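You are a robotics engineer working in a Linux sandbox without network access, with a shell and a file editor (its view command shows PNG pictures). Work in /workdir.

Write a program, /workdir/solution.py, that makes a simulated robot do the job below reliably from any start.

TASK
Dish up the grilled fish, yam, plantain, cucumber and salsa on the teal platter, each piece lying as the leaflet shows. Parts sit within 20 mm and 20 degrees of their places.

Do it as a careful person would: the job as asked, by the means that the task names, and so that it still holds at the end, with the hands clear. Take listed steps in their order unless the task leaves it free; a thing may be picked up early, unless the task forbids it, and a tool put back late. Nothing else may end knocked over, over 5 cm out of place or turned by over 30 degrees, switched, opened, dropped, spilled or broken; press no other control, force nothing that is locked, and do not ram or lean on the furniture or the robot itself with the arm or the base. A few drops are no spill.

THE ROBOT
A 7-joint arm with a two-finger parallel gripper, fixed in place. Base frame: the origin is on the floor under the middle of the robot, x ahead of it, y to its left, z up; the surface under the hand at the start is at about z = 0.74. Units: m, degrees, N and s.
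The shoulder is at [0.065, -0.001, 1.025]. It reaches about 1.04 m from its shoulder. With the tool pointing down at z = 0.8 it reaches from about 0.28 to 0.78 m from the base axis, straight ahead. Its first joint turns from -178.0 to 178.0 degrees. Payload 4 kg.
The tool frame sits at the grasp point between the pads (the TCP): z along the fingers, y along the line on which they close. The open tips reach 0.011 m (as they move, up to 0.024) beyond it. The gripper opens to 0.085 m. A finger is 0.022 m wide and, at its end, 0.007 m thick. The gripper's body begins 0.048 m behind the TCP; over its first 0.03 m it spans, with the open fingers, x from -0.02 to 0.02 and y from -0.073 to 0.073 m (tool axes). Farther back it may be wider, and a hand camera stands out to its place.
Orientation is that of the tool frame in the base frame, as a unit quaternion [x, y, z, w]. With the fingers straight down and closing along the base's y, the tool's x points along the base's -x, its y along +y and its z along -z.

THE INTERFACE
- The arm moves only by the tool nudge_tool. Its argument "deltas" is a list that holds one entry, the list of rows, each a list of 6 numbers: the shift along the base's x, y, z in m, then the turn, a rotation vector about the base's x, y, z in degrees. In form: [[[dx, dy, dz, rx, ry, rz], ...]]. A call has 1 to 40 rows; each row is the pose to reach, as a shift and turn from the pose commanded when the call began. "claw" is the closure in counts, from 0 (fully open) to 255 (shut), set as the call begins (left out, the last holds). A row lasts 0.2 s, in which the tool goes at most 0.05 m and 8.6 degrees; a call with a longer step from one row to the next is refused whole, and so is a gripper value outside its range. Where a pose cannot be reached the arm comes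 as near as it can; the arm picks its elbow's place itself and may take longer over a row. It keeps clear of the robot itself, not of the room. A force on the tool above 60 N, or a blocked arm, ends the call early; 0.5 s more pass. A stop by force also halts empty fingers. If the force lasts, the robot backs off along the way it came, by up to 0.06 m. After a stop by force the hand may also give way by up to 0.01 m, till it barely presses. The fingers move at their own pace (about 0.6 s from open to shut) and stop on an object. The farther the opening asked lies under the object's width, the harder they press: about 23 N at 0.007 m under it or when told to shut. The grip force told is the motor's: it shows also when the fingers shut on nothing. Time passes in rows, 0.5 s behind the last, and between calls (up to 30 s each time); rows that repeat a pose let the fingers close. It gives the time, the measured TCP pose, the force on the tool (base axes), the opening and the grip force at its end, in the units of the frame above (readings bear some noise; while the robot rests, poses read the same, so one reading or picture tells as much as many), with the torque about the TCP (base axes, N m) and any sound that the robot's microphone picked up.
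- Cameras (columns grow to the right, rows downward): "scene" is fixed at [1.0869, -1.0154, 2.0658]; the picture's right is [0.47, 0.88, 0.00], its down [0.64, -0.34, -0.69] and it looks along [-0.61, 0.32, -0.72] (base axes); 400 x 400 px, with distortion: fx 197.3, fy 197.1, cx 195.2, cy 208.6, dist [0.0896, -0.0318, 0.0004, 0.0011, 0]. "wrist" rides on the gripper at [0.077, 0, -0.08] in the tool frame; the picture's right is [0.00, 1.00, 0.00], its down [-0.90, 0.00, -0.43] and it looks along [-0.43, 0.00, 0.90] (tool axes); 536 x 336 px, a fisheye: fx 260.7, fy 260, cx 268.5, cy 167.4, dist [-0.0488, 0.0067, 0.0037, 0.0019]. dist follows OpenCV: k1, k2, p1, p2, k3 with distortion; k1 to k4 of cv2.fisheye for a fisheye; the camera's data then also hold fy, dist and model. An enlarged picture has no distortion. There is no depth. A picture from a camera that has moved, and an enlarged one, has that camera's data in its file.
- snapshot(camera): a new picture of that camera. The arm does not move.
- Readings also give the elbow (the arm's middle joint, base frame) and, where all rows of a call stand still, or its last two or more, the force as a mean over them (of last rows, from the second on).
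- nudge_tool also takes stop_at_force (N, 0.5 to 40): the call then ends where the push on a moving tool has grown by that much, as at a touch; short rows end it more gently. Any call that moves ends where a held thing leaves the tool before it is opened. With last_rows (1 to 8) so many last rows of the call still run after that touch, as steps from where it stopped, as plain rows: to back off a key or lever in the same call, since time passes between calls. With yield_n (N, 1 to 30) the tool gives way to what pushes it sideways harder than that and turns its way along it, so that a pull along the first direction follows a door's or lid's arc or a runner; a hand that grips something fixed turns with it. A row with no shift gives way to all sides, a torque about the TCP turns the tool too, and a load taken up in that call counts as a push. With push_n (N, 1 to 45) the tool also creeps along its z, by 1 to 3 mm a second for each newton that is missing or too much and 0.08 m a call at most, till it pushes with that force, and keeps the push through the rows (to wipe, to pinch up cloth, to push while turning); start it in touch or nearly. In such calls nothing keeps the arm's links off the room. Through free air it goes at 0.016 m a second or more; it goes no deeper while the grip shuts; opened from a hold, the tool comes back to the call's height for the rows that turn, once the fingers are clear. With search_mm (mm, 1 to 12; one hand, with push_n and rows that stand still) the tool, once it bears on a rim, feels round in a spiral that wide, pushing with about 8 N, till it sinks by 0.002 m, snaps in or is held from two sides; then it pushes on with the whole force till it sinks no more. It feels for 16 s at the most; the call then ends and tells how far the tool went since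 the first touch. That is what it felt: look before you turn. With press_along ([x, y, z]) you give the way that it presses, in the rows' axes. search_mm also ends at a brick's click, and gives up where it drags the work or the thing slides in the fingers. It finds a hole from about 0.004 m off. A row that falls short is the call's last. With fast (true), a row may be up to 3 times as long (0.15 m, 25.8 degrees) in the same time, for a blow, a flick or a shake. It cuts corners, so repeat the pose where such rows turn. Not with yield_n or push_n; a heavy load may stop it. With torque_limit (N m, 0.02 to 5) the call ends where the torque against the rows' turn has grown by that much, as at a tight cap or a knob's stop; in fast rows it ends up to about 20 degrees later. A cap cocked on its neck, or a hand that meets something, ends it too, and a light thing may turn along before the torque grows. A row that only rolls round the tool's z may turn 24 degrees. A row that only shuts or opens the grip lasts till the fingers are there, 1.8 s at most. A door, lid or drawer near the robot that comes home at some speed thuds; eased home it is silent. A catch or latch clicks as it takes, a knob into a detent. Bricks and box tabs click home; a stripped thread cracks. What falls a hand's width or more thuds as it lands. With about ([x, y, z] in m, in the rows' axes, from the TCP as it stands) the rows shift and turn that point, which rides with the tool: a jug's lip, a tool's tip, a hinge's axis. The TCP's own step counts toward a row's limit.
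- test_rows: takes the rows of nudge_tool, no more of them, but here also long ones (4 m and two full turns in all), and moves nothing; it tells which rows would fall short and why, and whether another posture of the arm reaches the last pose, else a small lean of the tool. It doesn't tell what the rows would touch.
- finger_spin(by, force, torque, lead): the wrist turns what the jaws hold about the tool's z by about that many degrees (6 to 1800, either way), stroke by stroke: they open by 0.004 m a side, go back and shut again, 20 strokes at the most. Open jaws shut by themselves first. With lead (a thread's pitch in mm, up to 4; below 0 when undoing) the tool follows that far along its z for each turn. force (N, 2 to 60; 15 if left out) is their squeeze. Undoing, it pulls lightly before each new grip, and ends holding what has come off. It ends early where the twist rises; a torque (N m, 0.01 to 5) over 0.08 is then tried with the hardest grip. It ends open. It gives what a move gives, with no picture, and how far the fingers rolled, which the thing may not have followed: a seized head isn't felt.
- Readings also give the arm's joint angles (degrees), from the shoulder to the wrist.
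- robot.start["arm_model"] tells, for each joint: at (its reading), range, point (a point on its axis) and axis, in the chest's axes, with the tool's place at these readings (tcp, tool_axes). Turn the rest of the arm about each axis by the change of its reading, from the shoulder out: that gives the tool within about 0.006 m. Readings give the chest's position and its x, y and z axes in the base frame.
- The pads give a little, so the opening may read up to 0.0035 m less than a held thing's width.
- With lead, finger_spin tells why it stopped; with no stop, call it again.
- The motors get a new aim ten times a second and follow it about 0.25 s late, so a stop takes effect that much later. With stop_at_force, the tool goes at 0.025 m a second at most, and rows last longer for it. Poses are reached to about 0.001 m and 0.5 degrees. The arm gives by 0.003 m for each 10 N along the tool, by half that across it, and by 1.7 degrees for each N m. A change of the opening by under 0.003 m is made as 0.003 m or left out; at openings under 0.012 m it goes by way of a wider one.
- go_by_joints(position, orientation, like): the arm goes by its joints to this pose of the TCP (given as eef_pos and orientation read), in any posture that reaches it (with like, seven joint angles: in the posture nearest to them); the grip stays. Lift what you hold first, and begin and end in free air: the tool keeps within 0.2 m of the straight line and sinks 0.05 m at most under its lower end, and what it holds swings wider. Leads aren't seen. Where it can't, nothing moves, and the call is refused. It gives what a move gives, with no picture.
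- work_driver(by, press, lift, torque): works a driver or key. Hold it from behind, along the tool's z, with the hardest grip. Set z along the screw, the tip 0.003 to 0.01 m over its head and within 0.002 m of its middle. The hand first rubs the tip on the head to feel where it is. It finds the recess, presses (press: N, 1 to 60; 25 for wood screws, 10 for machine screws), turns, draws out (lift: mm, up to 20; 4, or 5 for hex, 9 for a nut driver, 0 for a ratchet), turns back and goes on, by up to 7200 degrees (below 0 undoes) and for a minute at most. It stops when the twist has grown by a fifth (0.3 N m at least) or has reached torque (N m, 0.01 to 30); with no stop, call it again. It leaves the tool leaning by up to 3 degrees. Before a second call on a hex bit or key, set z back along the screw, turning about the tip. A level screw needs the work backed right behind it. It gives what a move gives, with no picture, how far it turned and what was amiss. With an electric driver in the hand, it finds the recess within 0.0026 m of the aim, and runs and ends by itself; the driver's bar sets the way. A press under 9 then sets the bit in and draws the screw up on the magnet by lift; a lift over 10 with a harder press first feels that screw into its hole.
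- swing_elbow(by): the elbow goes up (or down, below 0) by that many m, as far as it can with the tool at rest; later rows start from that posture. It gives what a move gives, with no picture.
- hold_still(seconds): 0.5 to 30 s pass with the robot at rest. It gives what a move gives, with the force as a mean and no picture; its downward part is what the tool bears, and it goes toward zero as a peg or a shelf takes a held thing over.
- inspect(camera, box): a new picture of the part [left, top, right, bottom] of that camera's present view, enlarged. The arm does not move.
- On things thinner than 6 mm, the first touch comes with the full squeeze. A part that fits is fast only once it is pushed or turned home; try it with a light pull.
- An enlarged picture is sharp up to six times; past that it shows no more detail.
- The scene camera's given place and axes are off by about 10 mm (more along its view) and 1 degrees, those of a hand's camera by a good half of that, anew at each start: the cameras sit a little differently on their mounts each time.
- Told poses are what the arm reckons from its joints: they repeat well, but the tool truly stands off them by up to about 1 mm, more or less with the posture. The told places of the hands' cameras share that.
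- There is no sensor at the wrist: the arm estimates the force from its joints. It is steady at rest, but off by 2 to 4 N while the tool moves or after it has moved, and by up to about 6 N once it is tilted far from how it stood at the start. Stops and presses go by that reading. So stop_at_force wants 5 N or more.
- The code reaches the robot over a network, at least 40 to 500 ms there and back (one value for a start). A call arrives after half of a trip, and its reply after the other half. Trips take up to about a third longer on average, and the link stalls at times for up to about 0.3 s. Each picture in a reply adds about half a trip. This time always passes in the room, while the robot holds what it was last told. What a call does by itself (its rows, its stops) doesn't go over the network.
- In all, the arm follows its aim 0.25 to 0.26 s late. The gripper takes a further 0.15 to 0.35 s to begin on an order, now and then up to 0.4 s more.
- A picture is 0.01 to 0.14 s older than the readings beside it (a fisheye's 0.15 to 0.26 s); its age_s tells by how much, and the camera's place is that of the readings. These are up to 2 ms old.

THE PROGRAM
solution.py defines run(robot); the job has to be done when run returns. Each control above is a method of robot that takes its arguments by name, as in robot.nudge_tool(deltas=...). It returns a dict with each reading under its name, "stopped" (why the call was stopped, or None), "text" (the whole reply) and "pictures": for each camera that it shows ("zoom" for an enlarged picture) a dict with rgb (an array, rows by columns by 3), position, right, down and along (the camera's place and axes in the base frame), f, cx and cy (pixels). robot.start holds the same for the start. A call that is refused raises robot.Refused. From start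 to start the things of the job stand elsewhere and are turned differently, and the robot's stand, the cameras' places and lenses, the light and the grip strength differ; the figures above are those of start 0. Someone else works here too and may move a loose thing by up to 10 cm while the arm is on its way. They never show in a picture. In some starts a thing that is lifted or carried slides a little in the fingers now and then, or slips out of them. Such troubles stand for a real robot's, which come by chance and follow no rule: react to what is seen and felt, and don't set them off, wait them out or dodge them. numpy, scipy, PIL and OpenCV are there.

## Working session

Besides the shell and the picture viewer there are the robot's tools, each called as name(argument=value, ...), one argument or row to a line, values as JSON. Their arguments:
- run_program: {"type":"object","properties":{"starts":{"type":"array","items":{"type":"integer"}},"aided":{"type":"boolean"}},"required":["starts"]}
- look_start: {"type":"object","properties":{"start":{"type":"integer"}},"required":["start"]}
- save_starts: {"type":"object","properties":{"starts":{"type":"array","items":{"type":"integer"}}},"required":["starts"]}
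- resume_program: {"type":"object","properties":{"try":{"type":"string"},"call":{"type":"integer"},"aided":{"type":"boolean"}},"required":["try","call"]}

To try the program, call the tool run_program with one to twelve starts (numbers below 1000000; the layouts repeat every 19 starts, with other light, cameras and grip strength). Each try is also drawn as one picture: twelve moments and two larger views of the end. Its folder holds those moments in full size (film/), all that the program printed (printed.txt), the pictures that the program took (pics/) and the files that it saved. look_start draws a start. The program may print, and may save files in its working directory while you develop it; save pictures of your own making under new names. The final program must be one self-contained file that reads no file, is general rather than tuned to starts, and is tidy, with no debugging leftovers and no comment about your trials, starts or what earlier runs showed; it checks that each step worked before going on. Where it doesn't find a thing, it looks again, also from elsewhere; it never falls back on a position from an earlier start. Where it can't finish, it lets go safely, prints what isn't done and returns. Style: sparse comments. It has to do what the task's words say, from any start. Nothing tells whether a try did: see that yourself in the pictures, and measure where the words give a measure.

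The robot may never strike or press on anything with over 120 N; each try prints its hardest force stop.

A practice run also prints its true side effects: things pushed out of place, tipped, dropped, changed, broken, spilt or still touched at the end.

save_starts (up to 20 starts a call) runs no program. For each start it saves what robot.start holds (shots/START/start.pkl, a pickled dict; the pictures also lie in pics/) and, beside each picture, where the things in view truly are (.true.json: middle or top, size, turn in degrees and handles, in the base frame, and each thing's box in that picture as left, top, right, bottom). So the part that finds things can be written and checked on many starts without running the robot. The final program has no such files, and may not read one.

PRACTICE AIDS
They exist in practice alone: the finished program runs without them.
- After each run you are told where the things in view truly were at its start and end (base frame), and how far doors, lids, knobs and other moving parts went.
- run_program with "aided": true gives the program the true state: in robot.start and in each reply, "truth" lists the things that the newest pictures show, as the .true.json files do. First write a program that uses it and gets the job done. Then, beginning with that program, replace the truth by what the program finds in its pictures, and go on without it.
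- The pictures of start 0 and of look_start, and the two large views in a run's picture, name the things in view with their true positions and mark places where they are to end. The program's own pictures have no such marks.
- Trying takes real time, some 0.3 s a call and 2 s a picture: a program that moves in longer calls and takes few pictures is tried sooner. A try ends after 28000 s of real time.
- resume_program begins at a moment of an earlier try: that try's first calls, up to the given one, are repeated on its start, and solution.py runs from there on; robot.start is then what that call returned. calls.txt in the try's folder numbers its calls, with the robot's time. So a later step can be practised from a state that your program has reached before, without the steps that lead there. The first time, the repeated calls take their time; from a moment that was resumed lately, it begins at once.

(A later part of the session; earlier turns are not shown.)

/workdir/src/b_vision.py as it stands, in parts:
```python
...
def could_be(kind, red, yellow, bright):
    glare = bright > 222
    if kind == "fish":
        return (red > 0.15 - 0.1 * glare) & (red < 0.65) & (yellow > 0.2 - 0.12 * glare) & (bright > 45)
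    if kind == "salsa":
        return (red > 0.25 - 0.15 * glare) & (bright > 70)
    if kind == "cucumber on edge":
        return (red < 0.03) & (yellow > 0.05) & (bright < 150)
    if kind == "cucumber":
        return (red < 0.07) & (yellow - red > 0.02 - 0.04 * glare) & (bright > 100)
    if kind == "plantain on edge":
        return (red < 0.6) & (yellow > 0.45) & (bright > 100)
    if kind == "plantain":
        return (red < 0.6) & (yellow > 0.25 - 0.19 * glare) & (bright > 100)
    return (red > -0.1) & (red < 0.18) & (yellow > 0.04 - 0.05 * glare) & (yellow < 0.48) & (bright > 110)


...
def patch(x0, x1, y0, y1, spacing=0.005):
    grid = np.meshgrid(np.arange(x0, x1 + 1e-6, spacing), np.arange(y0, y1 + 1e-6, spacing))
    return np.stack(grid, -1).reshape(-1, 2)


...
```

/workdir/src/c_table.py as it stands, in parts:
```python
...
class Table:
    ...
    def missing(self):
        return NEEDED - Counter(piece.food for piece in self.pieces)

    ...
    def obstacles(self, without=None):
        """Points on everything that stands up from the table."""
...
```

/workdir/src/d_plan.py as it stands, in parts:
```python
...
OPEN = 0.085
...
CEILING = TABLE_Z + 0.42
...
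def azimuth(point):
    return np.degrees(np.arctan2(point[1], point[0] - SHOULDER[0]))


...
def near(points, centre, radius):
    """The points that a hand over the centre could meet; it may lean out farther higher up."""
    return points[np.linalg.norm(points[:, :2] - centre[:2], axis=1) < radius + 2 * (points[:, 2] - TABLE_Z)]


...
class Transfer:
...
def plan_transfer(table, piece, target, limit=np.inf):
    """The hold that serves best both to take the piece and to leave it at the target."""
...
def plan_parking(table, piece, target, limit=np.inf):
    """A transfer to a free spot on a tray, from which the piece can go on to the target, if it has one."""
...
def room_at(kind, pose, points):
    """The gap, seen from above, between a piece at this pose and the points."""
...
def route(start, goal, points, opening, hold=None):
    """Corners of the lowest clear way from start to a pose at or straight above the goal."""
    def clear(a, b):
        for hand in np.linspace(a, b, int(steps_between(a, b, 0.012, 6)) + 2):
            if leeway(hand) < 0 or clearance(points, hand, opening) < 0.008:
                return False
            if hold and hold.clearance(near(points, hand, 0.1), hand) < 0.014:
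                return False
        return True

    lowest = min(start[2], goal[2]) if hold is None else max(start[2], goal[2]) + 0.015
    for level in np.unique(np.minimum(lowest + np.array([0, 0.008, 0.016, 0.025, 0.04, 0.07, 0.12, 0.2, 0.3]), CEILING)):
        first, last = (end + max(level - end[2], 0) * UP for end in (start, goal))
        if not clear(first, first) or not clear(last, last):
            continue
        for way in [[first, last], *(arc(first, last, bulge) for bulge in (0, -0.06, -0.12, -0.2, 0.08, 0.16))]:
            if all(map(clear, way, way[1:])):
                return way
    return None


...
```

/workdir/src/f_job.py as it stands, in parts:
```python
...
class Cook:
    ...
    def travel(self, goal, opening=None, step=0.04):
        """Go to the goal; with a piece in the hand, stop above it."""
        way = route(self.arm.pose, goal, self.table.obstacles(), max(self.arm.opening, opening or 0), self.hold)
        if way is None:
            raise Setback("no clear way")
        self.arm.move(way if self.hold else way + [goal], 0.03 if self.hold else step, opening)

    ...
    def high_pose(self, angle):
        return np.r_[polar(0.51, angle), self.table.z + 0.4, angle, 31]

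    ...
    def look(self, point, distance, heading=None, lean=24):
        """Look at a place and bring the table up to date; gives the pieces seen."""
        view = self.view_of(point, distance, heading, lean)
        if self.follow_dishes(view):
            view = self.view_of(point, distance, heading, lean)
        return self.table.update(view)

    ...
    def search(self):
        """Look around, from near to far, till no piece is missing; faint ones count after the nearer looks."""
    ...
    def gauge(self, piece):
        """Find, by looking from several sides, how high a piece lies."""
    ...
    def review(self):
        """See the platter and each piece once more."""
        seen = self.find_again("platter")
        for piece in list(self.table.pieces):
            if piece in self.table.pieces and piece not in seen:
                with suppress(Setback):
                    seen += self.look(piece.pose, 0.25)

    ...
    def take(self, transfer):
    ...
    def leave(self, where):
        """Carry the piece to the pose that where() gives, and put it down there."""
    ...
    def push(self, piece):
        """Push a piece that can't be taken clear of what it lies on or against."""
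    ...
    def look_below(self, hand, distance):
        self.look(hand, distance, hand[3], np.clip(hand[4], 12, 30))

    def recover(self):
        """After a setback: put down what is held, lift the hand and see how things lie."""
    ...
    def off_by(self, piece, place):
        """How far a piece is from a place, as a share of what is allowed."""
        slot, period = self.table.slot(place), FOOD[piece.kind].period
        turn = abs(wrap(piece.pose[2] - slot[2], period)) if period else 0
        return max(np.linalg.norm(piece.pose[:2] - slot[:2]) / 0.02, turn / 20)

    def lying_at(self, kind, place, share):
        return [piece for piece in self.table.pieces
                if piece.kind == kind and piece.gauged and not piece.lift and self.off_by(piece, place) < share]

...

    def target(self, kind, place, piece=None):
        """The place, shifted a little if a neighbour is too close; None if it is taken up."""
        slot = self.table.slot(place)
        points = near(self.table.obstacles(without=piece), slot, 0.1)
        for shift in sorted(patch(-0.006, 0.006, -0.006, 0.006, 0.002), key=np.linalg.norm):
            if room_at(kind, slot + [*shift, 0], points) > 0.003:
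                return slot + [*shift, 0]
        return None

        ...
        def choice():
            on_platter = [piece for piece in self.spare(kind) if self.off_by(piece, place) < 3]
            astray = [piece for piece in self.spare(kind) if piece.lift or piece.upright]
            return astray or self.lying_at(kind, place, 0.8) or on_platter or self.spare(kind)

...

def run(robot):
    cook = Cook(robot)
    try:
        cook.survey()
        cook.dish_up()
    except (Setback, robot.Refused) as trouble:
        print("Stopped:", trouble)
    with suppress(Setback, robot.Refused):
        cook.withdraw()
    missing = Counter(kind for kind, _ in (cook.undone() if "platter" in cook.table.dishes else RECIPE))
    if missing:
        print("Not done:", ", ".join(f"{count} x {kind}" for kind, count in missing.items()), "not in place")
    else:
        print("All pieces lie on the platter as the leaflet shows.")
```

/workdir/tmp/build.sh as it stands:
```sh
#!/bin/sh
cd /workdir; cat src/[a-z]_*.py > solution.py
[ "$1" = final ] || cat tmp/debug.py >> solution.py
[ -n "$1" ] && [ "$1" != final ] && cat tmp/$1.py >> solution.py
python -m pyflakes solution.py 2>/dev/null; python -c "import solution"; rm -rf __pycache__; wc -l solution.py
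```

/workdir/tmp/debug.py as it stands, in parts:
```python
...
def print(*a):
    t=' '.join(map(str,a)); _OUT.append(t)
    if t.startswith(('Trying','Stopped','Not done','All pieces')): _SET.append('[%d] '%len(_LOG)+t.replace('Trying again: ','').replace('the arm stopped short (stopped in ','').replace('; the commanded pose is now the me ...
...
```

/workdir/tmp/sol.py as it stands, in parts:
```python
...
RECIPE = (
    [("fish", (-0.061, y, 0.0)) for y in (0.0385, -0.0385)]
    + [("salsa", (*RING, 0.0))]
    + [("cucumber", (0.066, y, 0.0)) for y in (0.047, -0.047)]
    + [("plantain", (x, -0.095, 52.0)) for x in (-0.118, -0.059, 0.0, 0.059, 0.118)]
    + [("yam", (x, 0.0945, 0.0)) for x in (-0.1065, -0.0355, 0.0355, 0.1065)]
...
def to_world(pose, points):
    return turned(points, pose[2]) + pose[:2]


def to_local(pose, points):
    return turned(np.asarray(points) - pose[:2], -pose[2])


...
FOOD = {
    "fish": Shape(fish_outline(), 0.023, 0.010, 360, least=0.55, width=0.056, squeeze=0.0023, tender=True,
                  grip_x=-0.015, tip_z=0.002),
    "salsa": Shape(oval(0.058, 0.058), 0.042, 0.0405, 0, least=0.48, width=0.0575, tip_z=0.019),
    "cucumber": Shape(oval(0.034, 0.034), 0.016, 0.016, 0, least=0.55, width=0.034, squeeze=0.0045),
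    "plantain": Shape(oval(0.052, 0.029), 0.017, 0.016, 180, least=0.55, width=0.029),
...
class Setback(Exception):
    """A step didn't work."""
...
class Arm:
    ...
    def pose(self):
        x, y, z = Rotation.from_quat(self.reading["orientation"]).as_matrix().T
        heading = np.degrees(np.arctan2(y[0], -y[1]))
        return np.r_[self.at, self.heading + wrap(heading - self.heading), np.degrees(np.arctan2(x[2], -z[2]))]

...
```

```bash
cd /workdir; python - <<'E'
p='src/f_job.py'; s=open(p).read()
a=s.index('    def target('); b=s.index('def run(robot)')
s=s[:a]+'''    def choice(self, kind, place):
        """The pieces from which to fill a place: first those that lie badly, then those near it."""
        spare = self.spare(kind)
        astray = [piece for piece in spare if piece.lift or piece.upright]
        close = [piece for piece in spare if self.off_by(piece, place) < 3]
        return astray or self.lying_at(kind, place, 0.8) or close or spare

    def target(self, place, piece):
        """The place, shifted a little if a neighbour is too close; None if it is taken up."""
        slot = self.table.slot(place)
        points = near(self.table.obstacles(without=piece), slot, 0.1)
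        for shift in sorted(patch(-0.006, 0.006, -0.006, 0.006, 0.002), key=np.linalg.norm):
            if room_at(piece.kind, slot + [*shift, 0], points) > 0.003:
                return slot + [*shift, 0]
        return None

    def next_transfer(self, kind, place, pieces):
        """The best step toward having one of these pieces at the place, and whether it gets it there."""
        table, slot = self.table, self.table.slot(place)
        for piece in pieces:
            if piece.upright:
                return plan_parking(table, piece, None), False
        targets = {piece: target for piece in pieces if (target := self.target(place, piece)) is not None}
        if not targets:
            blocker = min(table.pieces, key=lambda other: (other in pieces) + room_at(
                kind, slot, to_world(other.pose, FOOD[other.kind].outline)))
            return plan_parking(table, blocker, None), False
        best = Transfer(pieces[0], slot, np.inf)
        for piece, target in targets.items():
            best = min(best, plan_transfer(table, piece, target, best.cost), key=lambda plan: plan.cost)
        if best.cost < 10:
            return best, True
        detours = [plan_parking(table, piece, slot, best.cost) for piece in ([best.piece] if best.hold else pieces)]
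        chosen = min([best, *detours], key=lambda plan: plan.cost)
        return chosen, chosen is best

    def advance(self, kind, place):
        """Move one piece toward filling the place."""
        if not self.choice(kind, place):
            return
        transfer, _ = self.next_transfer(kind, place, self.choice(kind, place))
        piece = transfer.piece
        if piece.faint:
            self.table.tried.append(piece.pose[:2])
        if transfer.hold is None or piece.stuck:
            return self.push(piece)
        seen = self.look(piece.pose, 0.19, transfer.take.hand[3], np.clip(transfer.hold.lean, 0, 30))
        if piece not in (self.table.pieces if piece.merit < 0 else seen):
            raise Setback(f"the {piece.kind} isn't where it was")
        pieces = self.choice(kind, place)
        if self.lying_at(kind, place, 0.35) or not pieces:
            return
        transfer, final = self.next_transfer(kind, place, [piece] if piece in pieces else pieces)
        if transfer.piece is not piece:
            return
        if transfer.hold is None:
            return self.push(piece)
        self.take(transfer)
        offset = to_local(self.table.dishes["platter"], transfer.target[:2])
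        self.leave(lambda: self.table.slot((*offset, place[2])) if final else transfer.target)
        self.look_below(self.arm.pose, 0.22)

    def fill(self, kind, place):
        for attempt in range(9):
            try:
                if self.table.missing() - self.lost:
                    self.search()
                for piece in [piece for piece in self.table.pieces if not piece.gauged]:
                    self.gauge(piece)
                if self.lying_at(kind, place, 0.4 if attempt < 4 else 0.6):
                    return
                self.advance(kind, place)
            except (Setback, self.robot.Refused) as setback:
                print("Trying again:", setback)
                self.table.upset.add(self.hold.kind if self.hold else kind)
                with suppress(Setback):
                    self.recover()

    def undone(self):
        return [(kind, place) for kind, place in RECIPE if not self.lying_at(kind, place, 0.6)]

    def dish_up(self):
        for _ in range(3):
            turns = Counter()
            while steps := [step for step in self.undone() if turns[step] < 2]:
                turns[steps[0]] += 1
                self.fill(*steps[0])
            self.review()
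            if not self.undone():
                return
            self.lost.clear()

    def withdraw(self):
        if self.hold:
            self.recover()
        self.travel(self.high_pose(azimuth(self.arm.at)), OPEN)


'''+s[b:]
open(p,'w').write(s)
p='src/d_plan.py'; s=open(p).read()
s=s.replace('''    for level in np.unique(np.minimum(lowest + np.array([0, 0.008, 0.016, 0.025, 0.04, 0.07, 0.12, 0.2, 0.3]), CEILING)):
''','''    levels = lowest + np.array([0, 0.008, 0.016, 0.025, 0.04, 0.07, 0.12, 0.2, 0.3])
    for level in np.unique(np.minimum(levels, CEILING)):
''')
open(p,'w').write(s)
p='src/b_vision.py'; s=open(p).read()
s=s.replace('''    if kind == "cucumber on edge":''','''    if kind == "cucumber on edge":''')
open(p,'w').write(s)
E
tmp/build.sh; awk 'length>120{print FILENAME":"FNR": "length}' src/*.py
```

```text
1624 solution.py
```

run_program(
  starts=[29,37,42,48,53,57],
  aided=true,
)

```text
start 29: the program ran to its end; ended at 830 s after 312 calls; force stops 0; side effects: none; picture: runs/051_start29/film.png
truly, at the start (base frame, m): teal platter middle [0.387, 0.261, 0.749], turned -46.0 degrees; grilled fish middle [0.719, 0.13, 0.755], turned -45.0 degrees; grilled fish middle [0.662, 0.073, 0.755], turned -45.0 degrees; yam slice middle [0.27, 0.6, 0.753], turned 128.0 degrees; yam slice middle [0.172, 0.602, 0.753], turned -76.0 degrees; yam slice middle [0.155, 0.726, 0.749], turned -91.0 degrees; plantain slice middle [0.113, 0.536, 0.752], turned 45.0 degrees; plantain slice middle [0.158, 0.505, 0.752], turned 136.0 degrees; plantain slice middle [0.078, 0.45, 0.752], turned 59.0 degrees; plantain slice middle [0.092, 0.361, 0.748], turned 135.0 degrees; plantain slice middle [0.206, 0.412, 0.752],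 turned 60.0 degrees; salsa pot middle [0.552, 0.061, 0.765], turned -24.0 degrees; white tray middle [0.183, 0.518, 0.746], turned -45.0 degrees
truly, at the end (base frame, m): teal platter middle [0.387, 0.261, 0.749], turned -46.0 degrees; grilled fish middle [0.316, 0.278, 0.757], turned -46.0 degrees; grilled fish middle [0.372, 0.333, 0.757], turned -46.0 degrees; yam slice middle [0.382, 0.404, 0.755], turned 123.0 degrees; yam slice middle [0.481, 0.304, 0.755], turned 163.0 degrees; yam slice middle [0.432, 0.354, 0.755], turned -122.0 degrees; yam slice middle [0.53, 0.252, 0.755], turned -106.0 degrees; plantain slice middle [0.32, 0.194, 0.754], turned 7.0 degrees; plantain slice middle [0.281, 0.237, 0.754], turned 5.0 degrees; plantain slice middle [0.239, 0.279, 0.754], turned 6.0 degrees; plantain slice middle [0.36, 0.152, 0.754], turned -172.0 degrees; plantain slice middle [0.402, 0.11, 0.754], turned -173.0 degrees; cucumber slice middle [0.467, 0.246, 0.754], turned -147.0 degrees; cucumber slice middle [0.399, 0.182, 0.754], turned -129.0 degrees; salsa pot middle [0.465, 0.182, 0.767], turned -21.0 degrees; fish platter leaflet middle [0.647, 0.482, 0.873], turned -44.0 degrees
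[11] row 11: held thing left tool; [12] search; [48] row 12: held thing left tool; [84] All pieces lie on platter as leaflet shows.
cpu 205 takes 18 TRUE f6/0 f6/0 s1 c0 c1 p2/0 p3/-1 p2/1 p1/2 p1/1 y4 y5 y6 y5

start 37: the program ran to its end; ended at 734 s after 296 calls; force stops 0; side effects: none; picture: runs/051_start37/film.png
truly, at the start (base frame, m): teal platter middle [0.492, 0.334, 0.749], turned -131.0 degrees; grilled fish middle [0.816, 0.172, 0.755], turned -44.0 degrees; grilled fish middle [0.76, 0.114, 0.755], turned -44.0 degrees; yam slice middle [0.403, 0.746, 0.749], turned -148.0 degrees; yam slice middle [0.429, 0.588, 0.753], turned -89.0 degrees; yam slice middle [0.283, 0.611, 0.753], turned -45.0 degrees; yam slice middle [0.219, 0.68, 0.749], turned 70.0 degrees; plantain slice middle [0.219, 0.571, 0.752], turned 45.0 degrees; plantain slice middle [0.288, 0.508, 0.752], turned 107.0 degrees; plantain slice middle [0.229, 0.372, 0.748], turned 144.0 degrees; plantain slice middle [0.186, 0.507, 0.752], turned -45.0 degrees; plantain slice middle [0.274, 0.425, 0.752], turned 8.0 degrees; salsa pot middle [0.645, 0.098, 0.765], turned 81.0 degrees; white tray middle [0.289, 0.553, 0.746], turned -45.0 degrees
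truly, at the end (base frame, m): teal platter middle [0.492, 0.334, 0.749], turned -131.0 degrees; grilled fish middle [0.504, 0.404, 0.757], turned -131.0 degrees; grilled fish middle [0.562, 0.354, 0.757], turned -131.0 degrees; yam slice middle [0.538, 0.246, 0.755], turned -99.0 degrees; yam slice middle [0.492, 0.191, 0.755], turned -130.0 degrees; yam slice middle [0.633, 0.351, 0.755], turned 23.0 degrees; yam slice middle [0.587, 0.297, 0.755], turned 58.0 degrees; plantain slice middle [0.46, 0.44, 0.754], turned 100.0 degrees; plantain slice middle [0.5, 0.485, 0.754], turned 100.0 degrees; plantain slice middle [0.343, 0.309, 0.754], turned -82.0 degrees; plantain slice middle [0.421, 0.397, 0.754], turned -78.0 degrees; plantain slice middle [0.383, 0.353, 0.754], turned 100.0 degrees; cucumber slice middle [0.484, 0.253, 0.754], turned -35.0 degrees; cucumber slice middle [0.414, 0.315, 0.754], turned 15.0 degrees; salsa pot middle [0.42, 0.25, 0.767], turned 79.0 degrees
[11] fish has moved; [53] unwind; [79] All pieces lie on platter as leaflet shows.
cpu 124 takes 17 TRUE f6/0 f3/0 s1 c0 c1 p2/-1 p0/-1 p1/1 p2/-1 p2/-3 y3 y4 y1 y2

start 42: the program ran to its end; ended at 683 s after 278 calls; force stops 0; side effects: none; picture: runs/051_start42/film.png
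truly, at the start (base frame, m): teal platter middle [0.519, 0.301, 0.749], turned -46.0 degrees; grilled fish middle [0.789, 0.13, 0.755], turned -45.0 degrees; grilled fish middle [0.733, 0.073, 0.755], turned -45.0 degrees; yam slice middle [0.307, 0.632, 0.753], turned 9.0 degrees; yam slice middle [0.446, 0.622, 0.749], turned -112.0 degrees; yam slice middle [0.247, 0.576, 0.753], turned -45.0 degrees; yam slice middle [0.289, 0.526, 0.753], turned -132.0 degrees; plantain slice middle [0.184, 0.536, 0.752], turned 45.0 degrees; plantain slice middle [0.287, 0.433, 0.752], turned -72.0 degrees; plantain slice middle [0.116, 0.41, 0.748], turned -70.0 degrees; plantain slice middle [0.151, 0.472, 0.752], turned -45.0 degrees; plantain slice middle [0.207, 0.415, 0.752], turned -45.0 degrees; salsa pot middle [0.61, 0.031, 0.765], turned -134.0 degrees; white tray middle [0.253, 0.518, 0.746], turned -45.0 degrees
truly, at the end (base frame, m): teal platter middle [0.519, 0.301, 0.749], turned -46.0 degrees; grilled fish middle [0.448, 0.318, 0.757], turned -46.0 degrees; grilled fish middle [0.504, 0.371, 0.757], turned -46.0 degrees; yam slice middle [0.513, 0.443, 0.755], turned 3.0 degrees; yam slice middle [0.659, 0.289, 0.755], turned -98.0 degrees; yam slice middle [0.562, 0.392, 0.755], turned -91.0 degrees; yam slice middle [0.612, 0.342, 0.755], turned -159.0 degrees; plantain slice middle [0.41, 0.277, 0.754], turned 5.0 degrees; plantain slice middle [0.492, 0.191, 0.754], turned -176.0 degrees; plantain slice middle [0.534, 0.149, 0.754], turned -175.0 degrees; plantain slice middle [0.369, 0.319, 0.754], turned -174.0 degrees; plantain slice middle [0.451, 0.233, 0.754], turned -174.0 degrees; cucumber slice middle [0.598, 0.285, 0.754], turned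 60.0 degrees; cucumber slice middle [0.53, 0.22, 0.754], turned -140.0 degrees; salsa pot middle [0.597, 0.219, 0.767], turned -130.0 degrees; fish platter leaflet middle [0.699, 0.501, 0.873], turned -43.0 degrees
[13] fish has moved; [77] All pieces lie on platter as leaflet shows.
cpu 122 takes 16 TRUE f4/0 f6/0 s2 c1 c1 p2/0 p1/-1 p3/0 p2/-2 p2/-1 y2 y2 y3 y1

start 48: the program ran to its end; ended at 753 s after 279 calls; force stops 0; side effects: none; picture: runs/051_start48/film.png
truly, at the start (base frame, m): teal platter middle [0.387, 0.261, 0.749], turned -46.0 degrees; grilled fish middle [0.719, 0.13, 0.755], turned -45.0 degrees; grilled fish middle [0.662, 0.073, 0.755], turned -45.0 degrees; yam slice middle [0.172, 0.602, 0.753], turned -76.0 degrees; yam slice middle [0.155, 0.726, 0.749], turned -91.0 degrees; plantain slice middle [0.113, 0.536, 0.752], turned 45.0 degrees; plantain slice middle [0.158, 0.505, 0.752], turned 136.0 degrees; plantain slice middle [0.078, 0.45, 0.752], turned 59.0 degrees; plantain slice middle [0.092, 0.361, 0.748], turned 135.0 degrees; plantain slice middle [0.206, 0.412, 0.752], turned 60.0 degrees; salsa pot middle [0.552, 0.061, 0.765], turned -24.0 degrees; white tray middle [0.183, 0.518, 0.746], turned -45.0 degrees
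truly, at the end (base frame, m): teal platter middle [0.387, 0.261, 0.749], turned -46.0 degrees; grilled fish middle [0.316, 0.278, 0.757], turned -45.0 degrees; grilled fish middle [0.371, 0.332, 0.757], turned -46.0 degrees; yam slice middle [0.379, 0.404, 0.755], turned 123.0 degrees; yam slice middle [0.478, 0.303, 0.755], turned -177.0 degrees; yam slice middle [0.428, 0.352, 0.755], turned -122.0 degrees; yam slice middle [0.528, 0.251, 0.755], turned -107.0 degrees; plantain slice middle [0.318, 0.195, 0.754], turned 7.0 degrees; plantain slice middle [0.276, 0.237, 0.754], turned 6.0 degrees; plantain slice middle [0.236, 0.279, 0.754], turned 6.0 degrees; plantain slice middle [0.402, 0.11, 0.754], turned -172.0 degrees; plantain slice middle [0.361, 0.153, 0.754], turned 5.0 degrees; cucumber slice middle [0.466, 0.248, 0.754], turned -166.0 degrees; cucumber slice middle [0.399, 0.181, 0.754], turned -129.0 degrees; salsa pot middle [0.465, 0.182, 0.767], turned -19.0 degrees; fish platter leaflet middle [0.647, 0.482, 0.873], turned -44.0 degrees
[76] All pieces lie on platter as leaflet shows.
cpu 132 takes 16 TRUE f4/0 f6/1 s1 c2 c0 p2/0 p3/0 p2/1 p1/-1 p1/2 y2 y2 y4 y3

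start 53: the program ran to its end; ended at 654 s after 270 calls; force stops 0; side effects: none; picture: runs/051_start53/film.png
truly, at the start (base frame, m): teal platter middle [0.498, 0.221, 0.749], turned -44.0 degrees; grilled fish middle [0.789, 0.059, 0.755], turned -45.0 degrees; grilled fish middle [0.733, 0.003, 0.755], turned -45.0 degrees; yam slice middle [0.366, 0.61, 0.749], turned -75.0 degrees; yam slice middle [0.197, 0.597, 0.753], turned -16.0 degrees; yam slice middle [0.164, 0.48, 0.753], turned 173.0 degrees; yam slice middle [0.229, 0.519, 0.753], turned 44.0 degrees; plantain slice middle [0.203, 0.392, 0.752], turned 134.0 degrees; plantain slice middle [0.247, 0.435, 0.752], turned 134.0 degrees; plantain slice middle [0.292, 0.478, 0.752], turned 134.0 degrees; plantain slice middle [0.267, 0.358, 0.752], turned 44.0 degrees; plantain slice middle [0.186, 0.277, 0.748], turned 125.0 degrees; salsa pot middle [0.626, -0.072, 0.765], turned 98.0 degrees; white tray middle [0.223, 0.461, 0.746], turned 44.0 degrees
truly, at the end (base frame, m): teal platter middle [0.498, 0.221, 0.749], turned -44.0 degrees; grilled fish middle [0.428, 0.238, 0.757], turned -45.0 degrees; grilled fish middle [0.482, 0.292, 0.757], turned -45.0 degrees; yam slice middle [0.59, 0.262, 0.755], turned -110.0 degrees; yam slice middle [0.643, 0.214, 0.755], turned -40.0 degrees; yam slice middle [0.542, 0.313, 0.755], turned 119.0 degrees; yam slice middle [0.49, 0.363, 0.755], turned 29.0 degrees; plantain slice middle [0.435, 0.153, 0.754], turned 8.0 degrees; plantain slice middle [0.351, 0.236, 0.754], turned 7.0 degrees; plantain slice middle [0.478, 0.112, 0.754], turned 7.0 degrees; plantain slice middle [0.391, 0.194, 0.754], turned 7.0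 degrees; plantain slice middle [0.519, 0.071, 0.754], turned 8.0 degrees; cucumber slice middle [0.514, 0.142, 0.754], turned 129.0 degrees; cucumber slice middle [0.58, 0.207, 0.754], turned 11.0 degrees; salsa pot middle [0.579, 0.143, 0.767], turned 94.0 degrees; red tray middle [0.716, -0.016, 0.746], turned -45.0 degrees
[69] All pieces lie on platter as leaflet shows.
cpu 115 takes 14 TRUE f6/-1 f3/-1 s1 c3 c1 p3/-1 p1/-1 p2/0 p3/-1 p1/0 y5 y6 y3 y5

start 57: the program ran to its end; ended at 1534 s after 671 calls; force stops 0; side effects: none; picture: runs/051_start57/film.png
truly, at the start (base frame, m): teal platter middle [0.437, 0.373, 0.749], turned -46.0 degrees; grilled fish middle [0.754, 0.236, 0.755], turned -45.0 degrees; grilled fish middle [0.697, 0.179, 0.755], turned -45.0 degrees; yam slice middle [0.287, 0.7, 0.753], turned 42.0 degrees; yam slice middle [0.351, 0.663, 0.753], turned -137.0 degrees; yam slice middle [0.315, 0.865, 0.749], turned -11.0 degrees; yam slice middle [0.309, 0.609, 0.753], turned 47.0 degrees; plantain slice middle [0.148, 0.642, 0.752], turned 45.0 degrees; plantain slice middle [0.192, 0.598, 0.752], turned 45.0 degrees; plantain slice middle [0.236, 0.554, 0.752], turned 45.0 degrees; plantain slice middle [0.091, 0.573, 0.752], turned -101.0 degrees; plantain slice middle [0.172, 0.521, 0.752], turned -45.0 degrees; cucumber slice middle [0.672, 0.1, 0.752], turned 140.0 degrees; cucumber slice middle [0.638, 0.048, 0.752], turned -45.0 degrees; salsa pot middle [0.576, 0.109, 0.765], turned -104.0 degrees; red tray middle [0.68, 0.161, 0.746], turned -45.0 degrees
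truly, at the end (base frame, m): teal platter middle [0.437, 0.373, 0.749], turned -46.0 degrees; grilled fish middle [0.366, 0.389, 0.757], turned -46.0 degrees; grilled fish middle [0.421, 0.443, 0.757], turned -47.0 degrees; cucumber slice middle [0.672, 0.1, 0.752], turned 140.0 degrees; cucumber slice middle [0.638, 0.048, 0.752], turned -45.0 degrees; salsa pot middle [0.576, 0.109, 0.765], turned -104.0 degrees; red tray middle [0.68, 0.161, 0.746], turned -45.0 degrees; fish platter leaflet middle [0.691, 0.586, 0.873], turned -38.0 degrees; white tray middle [0.218, 0.624, 0.746], turned -45.0 degrees
^^^^^^^^^^^^^^^^
RuntimeError: too long

[8] search; [14] unwind; [35] unwind; [35] unwind; [35] unwind; [36] unwind; [49] search; [59] unwind; [59] unwind; [59] unwind; [59] unwind; [59] unwind; [60] unwind; [62] search; [68] unwind; [82] unwind; [82] unwind; [83] unwind; [84] unwind; [91] unwind; [97] search; [104] unwind; [111] unwind; [111] unwind; [111] unwind; [111] unwind; [113] unwind; [120] search; [154] unwind; [154] unwind; [154] unwind; [155] unwind; [165] yam isn't where it was; [166] search
cpu 245 takes 2 TRUE f4/-1 f6/0 s194 c301 c295 p169/39 p224/39 p280/39 p337/39 p395/39 y154 y224 y295 y366
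```

```bash
cd /workdir; ls; ls runs | tail; wc -l src/*.py; cat tmp/build.sh; grep -n "SEARCH\|UNWIND" runs/051_start57/dbg.txt | head -60
```

```text
pics
runs
shots
solution.py
src
start0
tmp
050_start21
050_start26
050_start29
050_start31
051_start29
051_start37
051_start42
051_start48
051_start53
051_start57
  128 src/a_model.py
  300 src/b_vision.py
  261 src/c_table.py
  313 src/d_plan.py
  145 src/e_arm.py
  393 src/f_job.py
 1540 total
#!/bin/sh
cd /workdir; cat src/[a-z]_*.py > solution.py
[ "$1" = final ] || cat tmp/debug.py >> solution.py
[ -n "$1" ] && [ "$1" != final ] && cat tmp/$1.py >> solution.py
python -m pyflakes solution.py 2>/dev/null; python -c "import solution"; rm -rf __pycache__; wc -l solution.py
31:SEARCH {'plantain': 2, 'yam': 1}
38: UNWIND ([91.2, 5.9, 50.6, 92.4, 171.3, -53.0, -171.9], array([ 0.4106,  0.3713,  1.1432, 46.8337, 31.0762])) [44.9, 5.4, -1.5, 91.1, -0.1, 52.8, 0.2] None
70: UNWIND ([85.0, 7.2, 0.1, 91.2, 174.7, -52.8, -169.3], array([ 0.0822,  0.5132,  1.1259, 93.5179, 29.2521])) [85.0, 7.2, 0.1, 91.2, 174.7, -52.8, -169.3] None
86: UNWIND ([85.8, 7.6, 0.2, 91.3, 175.9, -52.5, -172.1], array([ 0.0819,  0.5139,  1.1219, 91.8101, 28.8425])) [85.8, 7.6, 0.2, 91.3, 175.9, -52.5, -172.1] None
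102: UNWIND ([91.7, 9.4, 6.6, 98.3, 175.5, -44.2, -173.8], array([ 0.0841,  0.5158,  1.0721, 89.4114, 28.3066])) [91.7, 9.4, 6.6, 98.3, 175.5, -44.2, -173.8] None
105: UNWIND ([84.7, 17.2, 90.3, 92.9, 149.1, -59.2, -152.7], array([ 0.5487,  0.1453,  1.1429, 16.7395, 30.8477])) [21.5, 5.0, 5.8, 91.5, -1.3, 52.4, 1.3] None
135:SEARCH {'yam': 1}
155: UNWIND ([100.9, 15.8, 27.7, 88.0, 156.5, -60.3, -136.9], array([  0.0876,   0.5257,   1.0779, 109.989 ,  23.1466])) [100.9, 15.8, 27.7, 88.0, 156.5, -60.3, -136.9] None
171: UNWIND ([100.9, 15.8, 27.7, 88.0, 156.5, -60.3, -136.9], array([  0.0876,   0.5257,   1.078 , 109.989 ,  23.1466])) [100.9, 15.8, 27.7, 88.0, 156.5, -60.3, -136.9] None
187: UNWIND ([100.9, 15.8, 27.7, 88.0, 156.5, -60.3, -136.9], array([  0.0876,   0.5257,   1.0779, 109.989 ,  23.1466])) [100.9, 15.8, 27.7, 88.0, 156.5, -60.3, -136.9] None
203: UNWIND ([100.9, 15.8, 27.7, 88.0, 156.5, -60.3, -136.9], array([  0.0876,   0.5257,   1.078 , 109.8971,  23.1333])) [100.9, 15.8, 27.7, 88.0, 156.5, -60.3, -136.9] None
219: UNWIND ([100.9, 15.8, 27.7, 88.0, 156.5, -60.3, -136.9], array([  0.0876,   0.5257,   1.0779, 109.989 ,  23.1466])) [100.9, 15.8, 27.7, 88.0, 156.5, -60.3, -136.9] None
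221: UNWIND ([94.5, 8.2, 68.8, 92.8, 165.6, -53.8, -167.3], array([ 0.4749,  0.2972,  1.1431, 35.316 , 31.078 ])) [39.2, 5.1, 4.1, 91.4, -0.6, 52.5, 0.5] None
224:SEARCH {'plantain': 2}
232: UNWIND ([87.0, 6.2, 57.2, 92.8, 170.4, -52.9, -171.3], array([ 0.4695,  0.3038,  1.1434, 36.3829, 31.2194])) [39.2, 5.1, 3.1, 91.3, -0.4, 52.5, 0.5] None
257: UNWIND ([102.2, 16.0, 28.8, 88.2, 156.1, -60.3, -136.2], array([  0.0848,   0.5258,   1.0769, 110.614 ,  23.1241])) [102.2, 16.0, 28.8, 88.2, 156.1, -60.3, -136.2] None
273: UNWIND ([98.4, 16.5, 15.1, 89.1, 173.8, -54.5, -175.2], array([ 0.0855,  0.5307,  1.0555, 86.7259, 20.5199])) [98.4, 16.5, 15.1, 89.1, 173.8, -54.5, -175.2] None
282: UNWIND ([99.7, 17.6, 16.6, 108.2, 167.8, -29.0, -168.5], array([ 0.0888,  0.5199,  0.967 , 87.1494, 26.2649])) [99.7, 17.6, 16.6, 108.2, 167.8, -29.0, -168.5] None
285: UNWIND ([79.6, 18.4, 91.7, 92.6, 147.6, -60.3, -151.6], array([ 0.56  ,  0.101 ,  1.1437, 11.53  , 30.7752])) [15.2, 5.0, 4.6, 91.6, -1.2, 52.2, 1.0] None
302: UNWIND ([101.5, 15.2, 43.6, 92.1, 152.3, -62.0, -130.0], array([  0.1873,   0.4857,   1.0709, 100.4121,  21.9462])) [77.5, 5.1, 2.7, 91.4, -0.6, 52.4, 0.8] None
329:SEARCH {'yam': 1}
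338: UNWIND ([75.5, 5.1, 26.5, 91.9, 175.2, -52.8, -175.1], array([ 0.3732,  0.4026,  1.1427, 52.8421, 30.9195])) [46.5, 5.3, -6.1, 91.4, 0.9, 52.1, -0.9] None
354: UNWIND ([87.8, 7.1, 3.1, 91.1, 174.9, -53.0, -170.1], array([ 0.0843,  0.5136,  1.1271, 92.6325, 29.1693])) [87.8, 7.1, 3.1, 91.1, 174.9, -53.0, -170.1] None
370: UNWIND ([87.7, 7.3, 3.1, 90.9, 174.8, -53.3, -170.1], array([ 0.0846,  0.5135,  1.1268, 92.595 , 28.8394])) [87.7, 7.3, 3.1, 90.9, 174.8, -53.3, -170.1] None
386: UNWIND ([91.2, 9.0, 6.0, 98.4, 176.1, -44.0, -174.4], array([ 0.0866,  0.5147,  1.075 , 89.0181, 28.8184])) [91.2, 9.0, 6.0, 98.4, 176.1, -44.0, -174.4] None
402: UNWIND ([91.2, 9.0, 6.0, 98.4, 176.1, -44.0, -174.4], array([ 0.0866,  0.5147,  1.075 , 89.0181, 28.8184])) [91.2, 9.0, 6.0, 98.4, 176.1, -44.0, -174.4] None
412: UNWIND ([91.0, 6.3, 11.2, 90.9, 175.4, -53.2, -173.3], array([ 0.1276,  0.5096,  1.1357, 85.1809, 29.947 ])) [80.9, 5.3, -1.3, 91.2, -0.3, 52.5, 0.4] None
421:SEARCH {'plantain': 2, 'yam': 1}
467: UNWIND ([86.4, 7.0, 1.2, 91.1, 175.6, -52.8, -171.0], array([ 0.0831,  0.5132,  1.1282, 92.4746, 29.3273])) [86.4, 7.0, 1.2, 91.1, 175.6, -52.8, -171.0] None
483: UNWIND ([86.0, 7.2, 1.2, 91.0, 174.9, -52.9, -170.4], array([ 0.0834,  0.5136,  1.1272, 92.4207, 29.2581])) [86.0, 7.2, 1.2, 91.0, 174.9, -52.9, -170.4] None
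499: UNWIND ([86.0, 7.2, 1.2, 91.0, 174.9, -52.9, -170.4], array([ 0.0834,  0.5136,  1.1272, 92.4207, 29.2581])) [86.0, 7.2, 1.2, 91.0, 174.9, -52.9, -170.4] None
501: UNWIND ([85.8, 15.3, 87.2, 92.6, 152.4, -58.2, -155.5], array([ 0.5439,  0.1603,  1.1432, 18.3962, 30.7858])) [21.3, 5.1, 3.5, 91.4, -0.7, 52.5, 0.9] None
515:SEARCH {'yam': 1}
```

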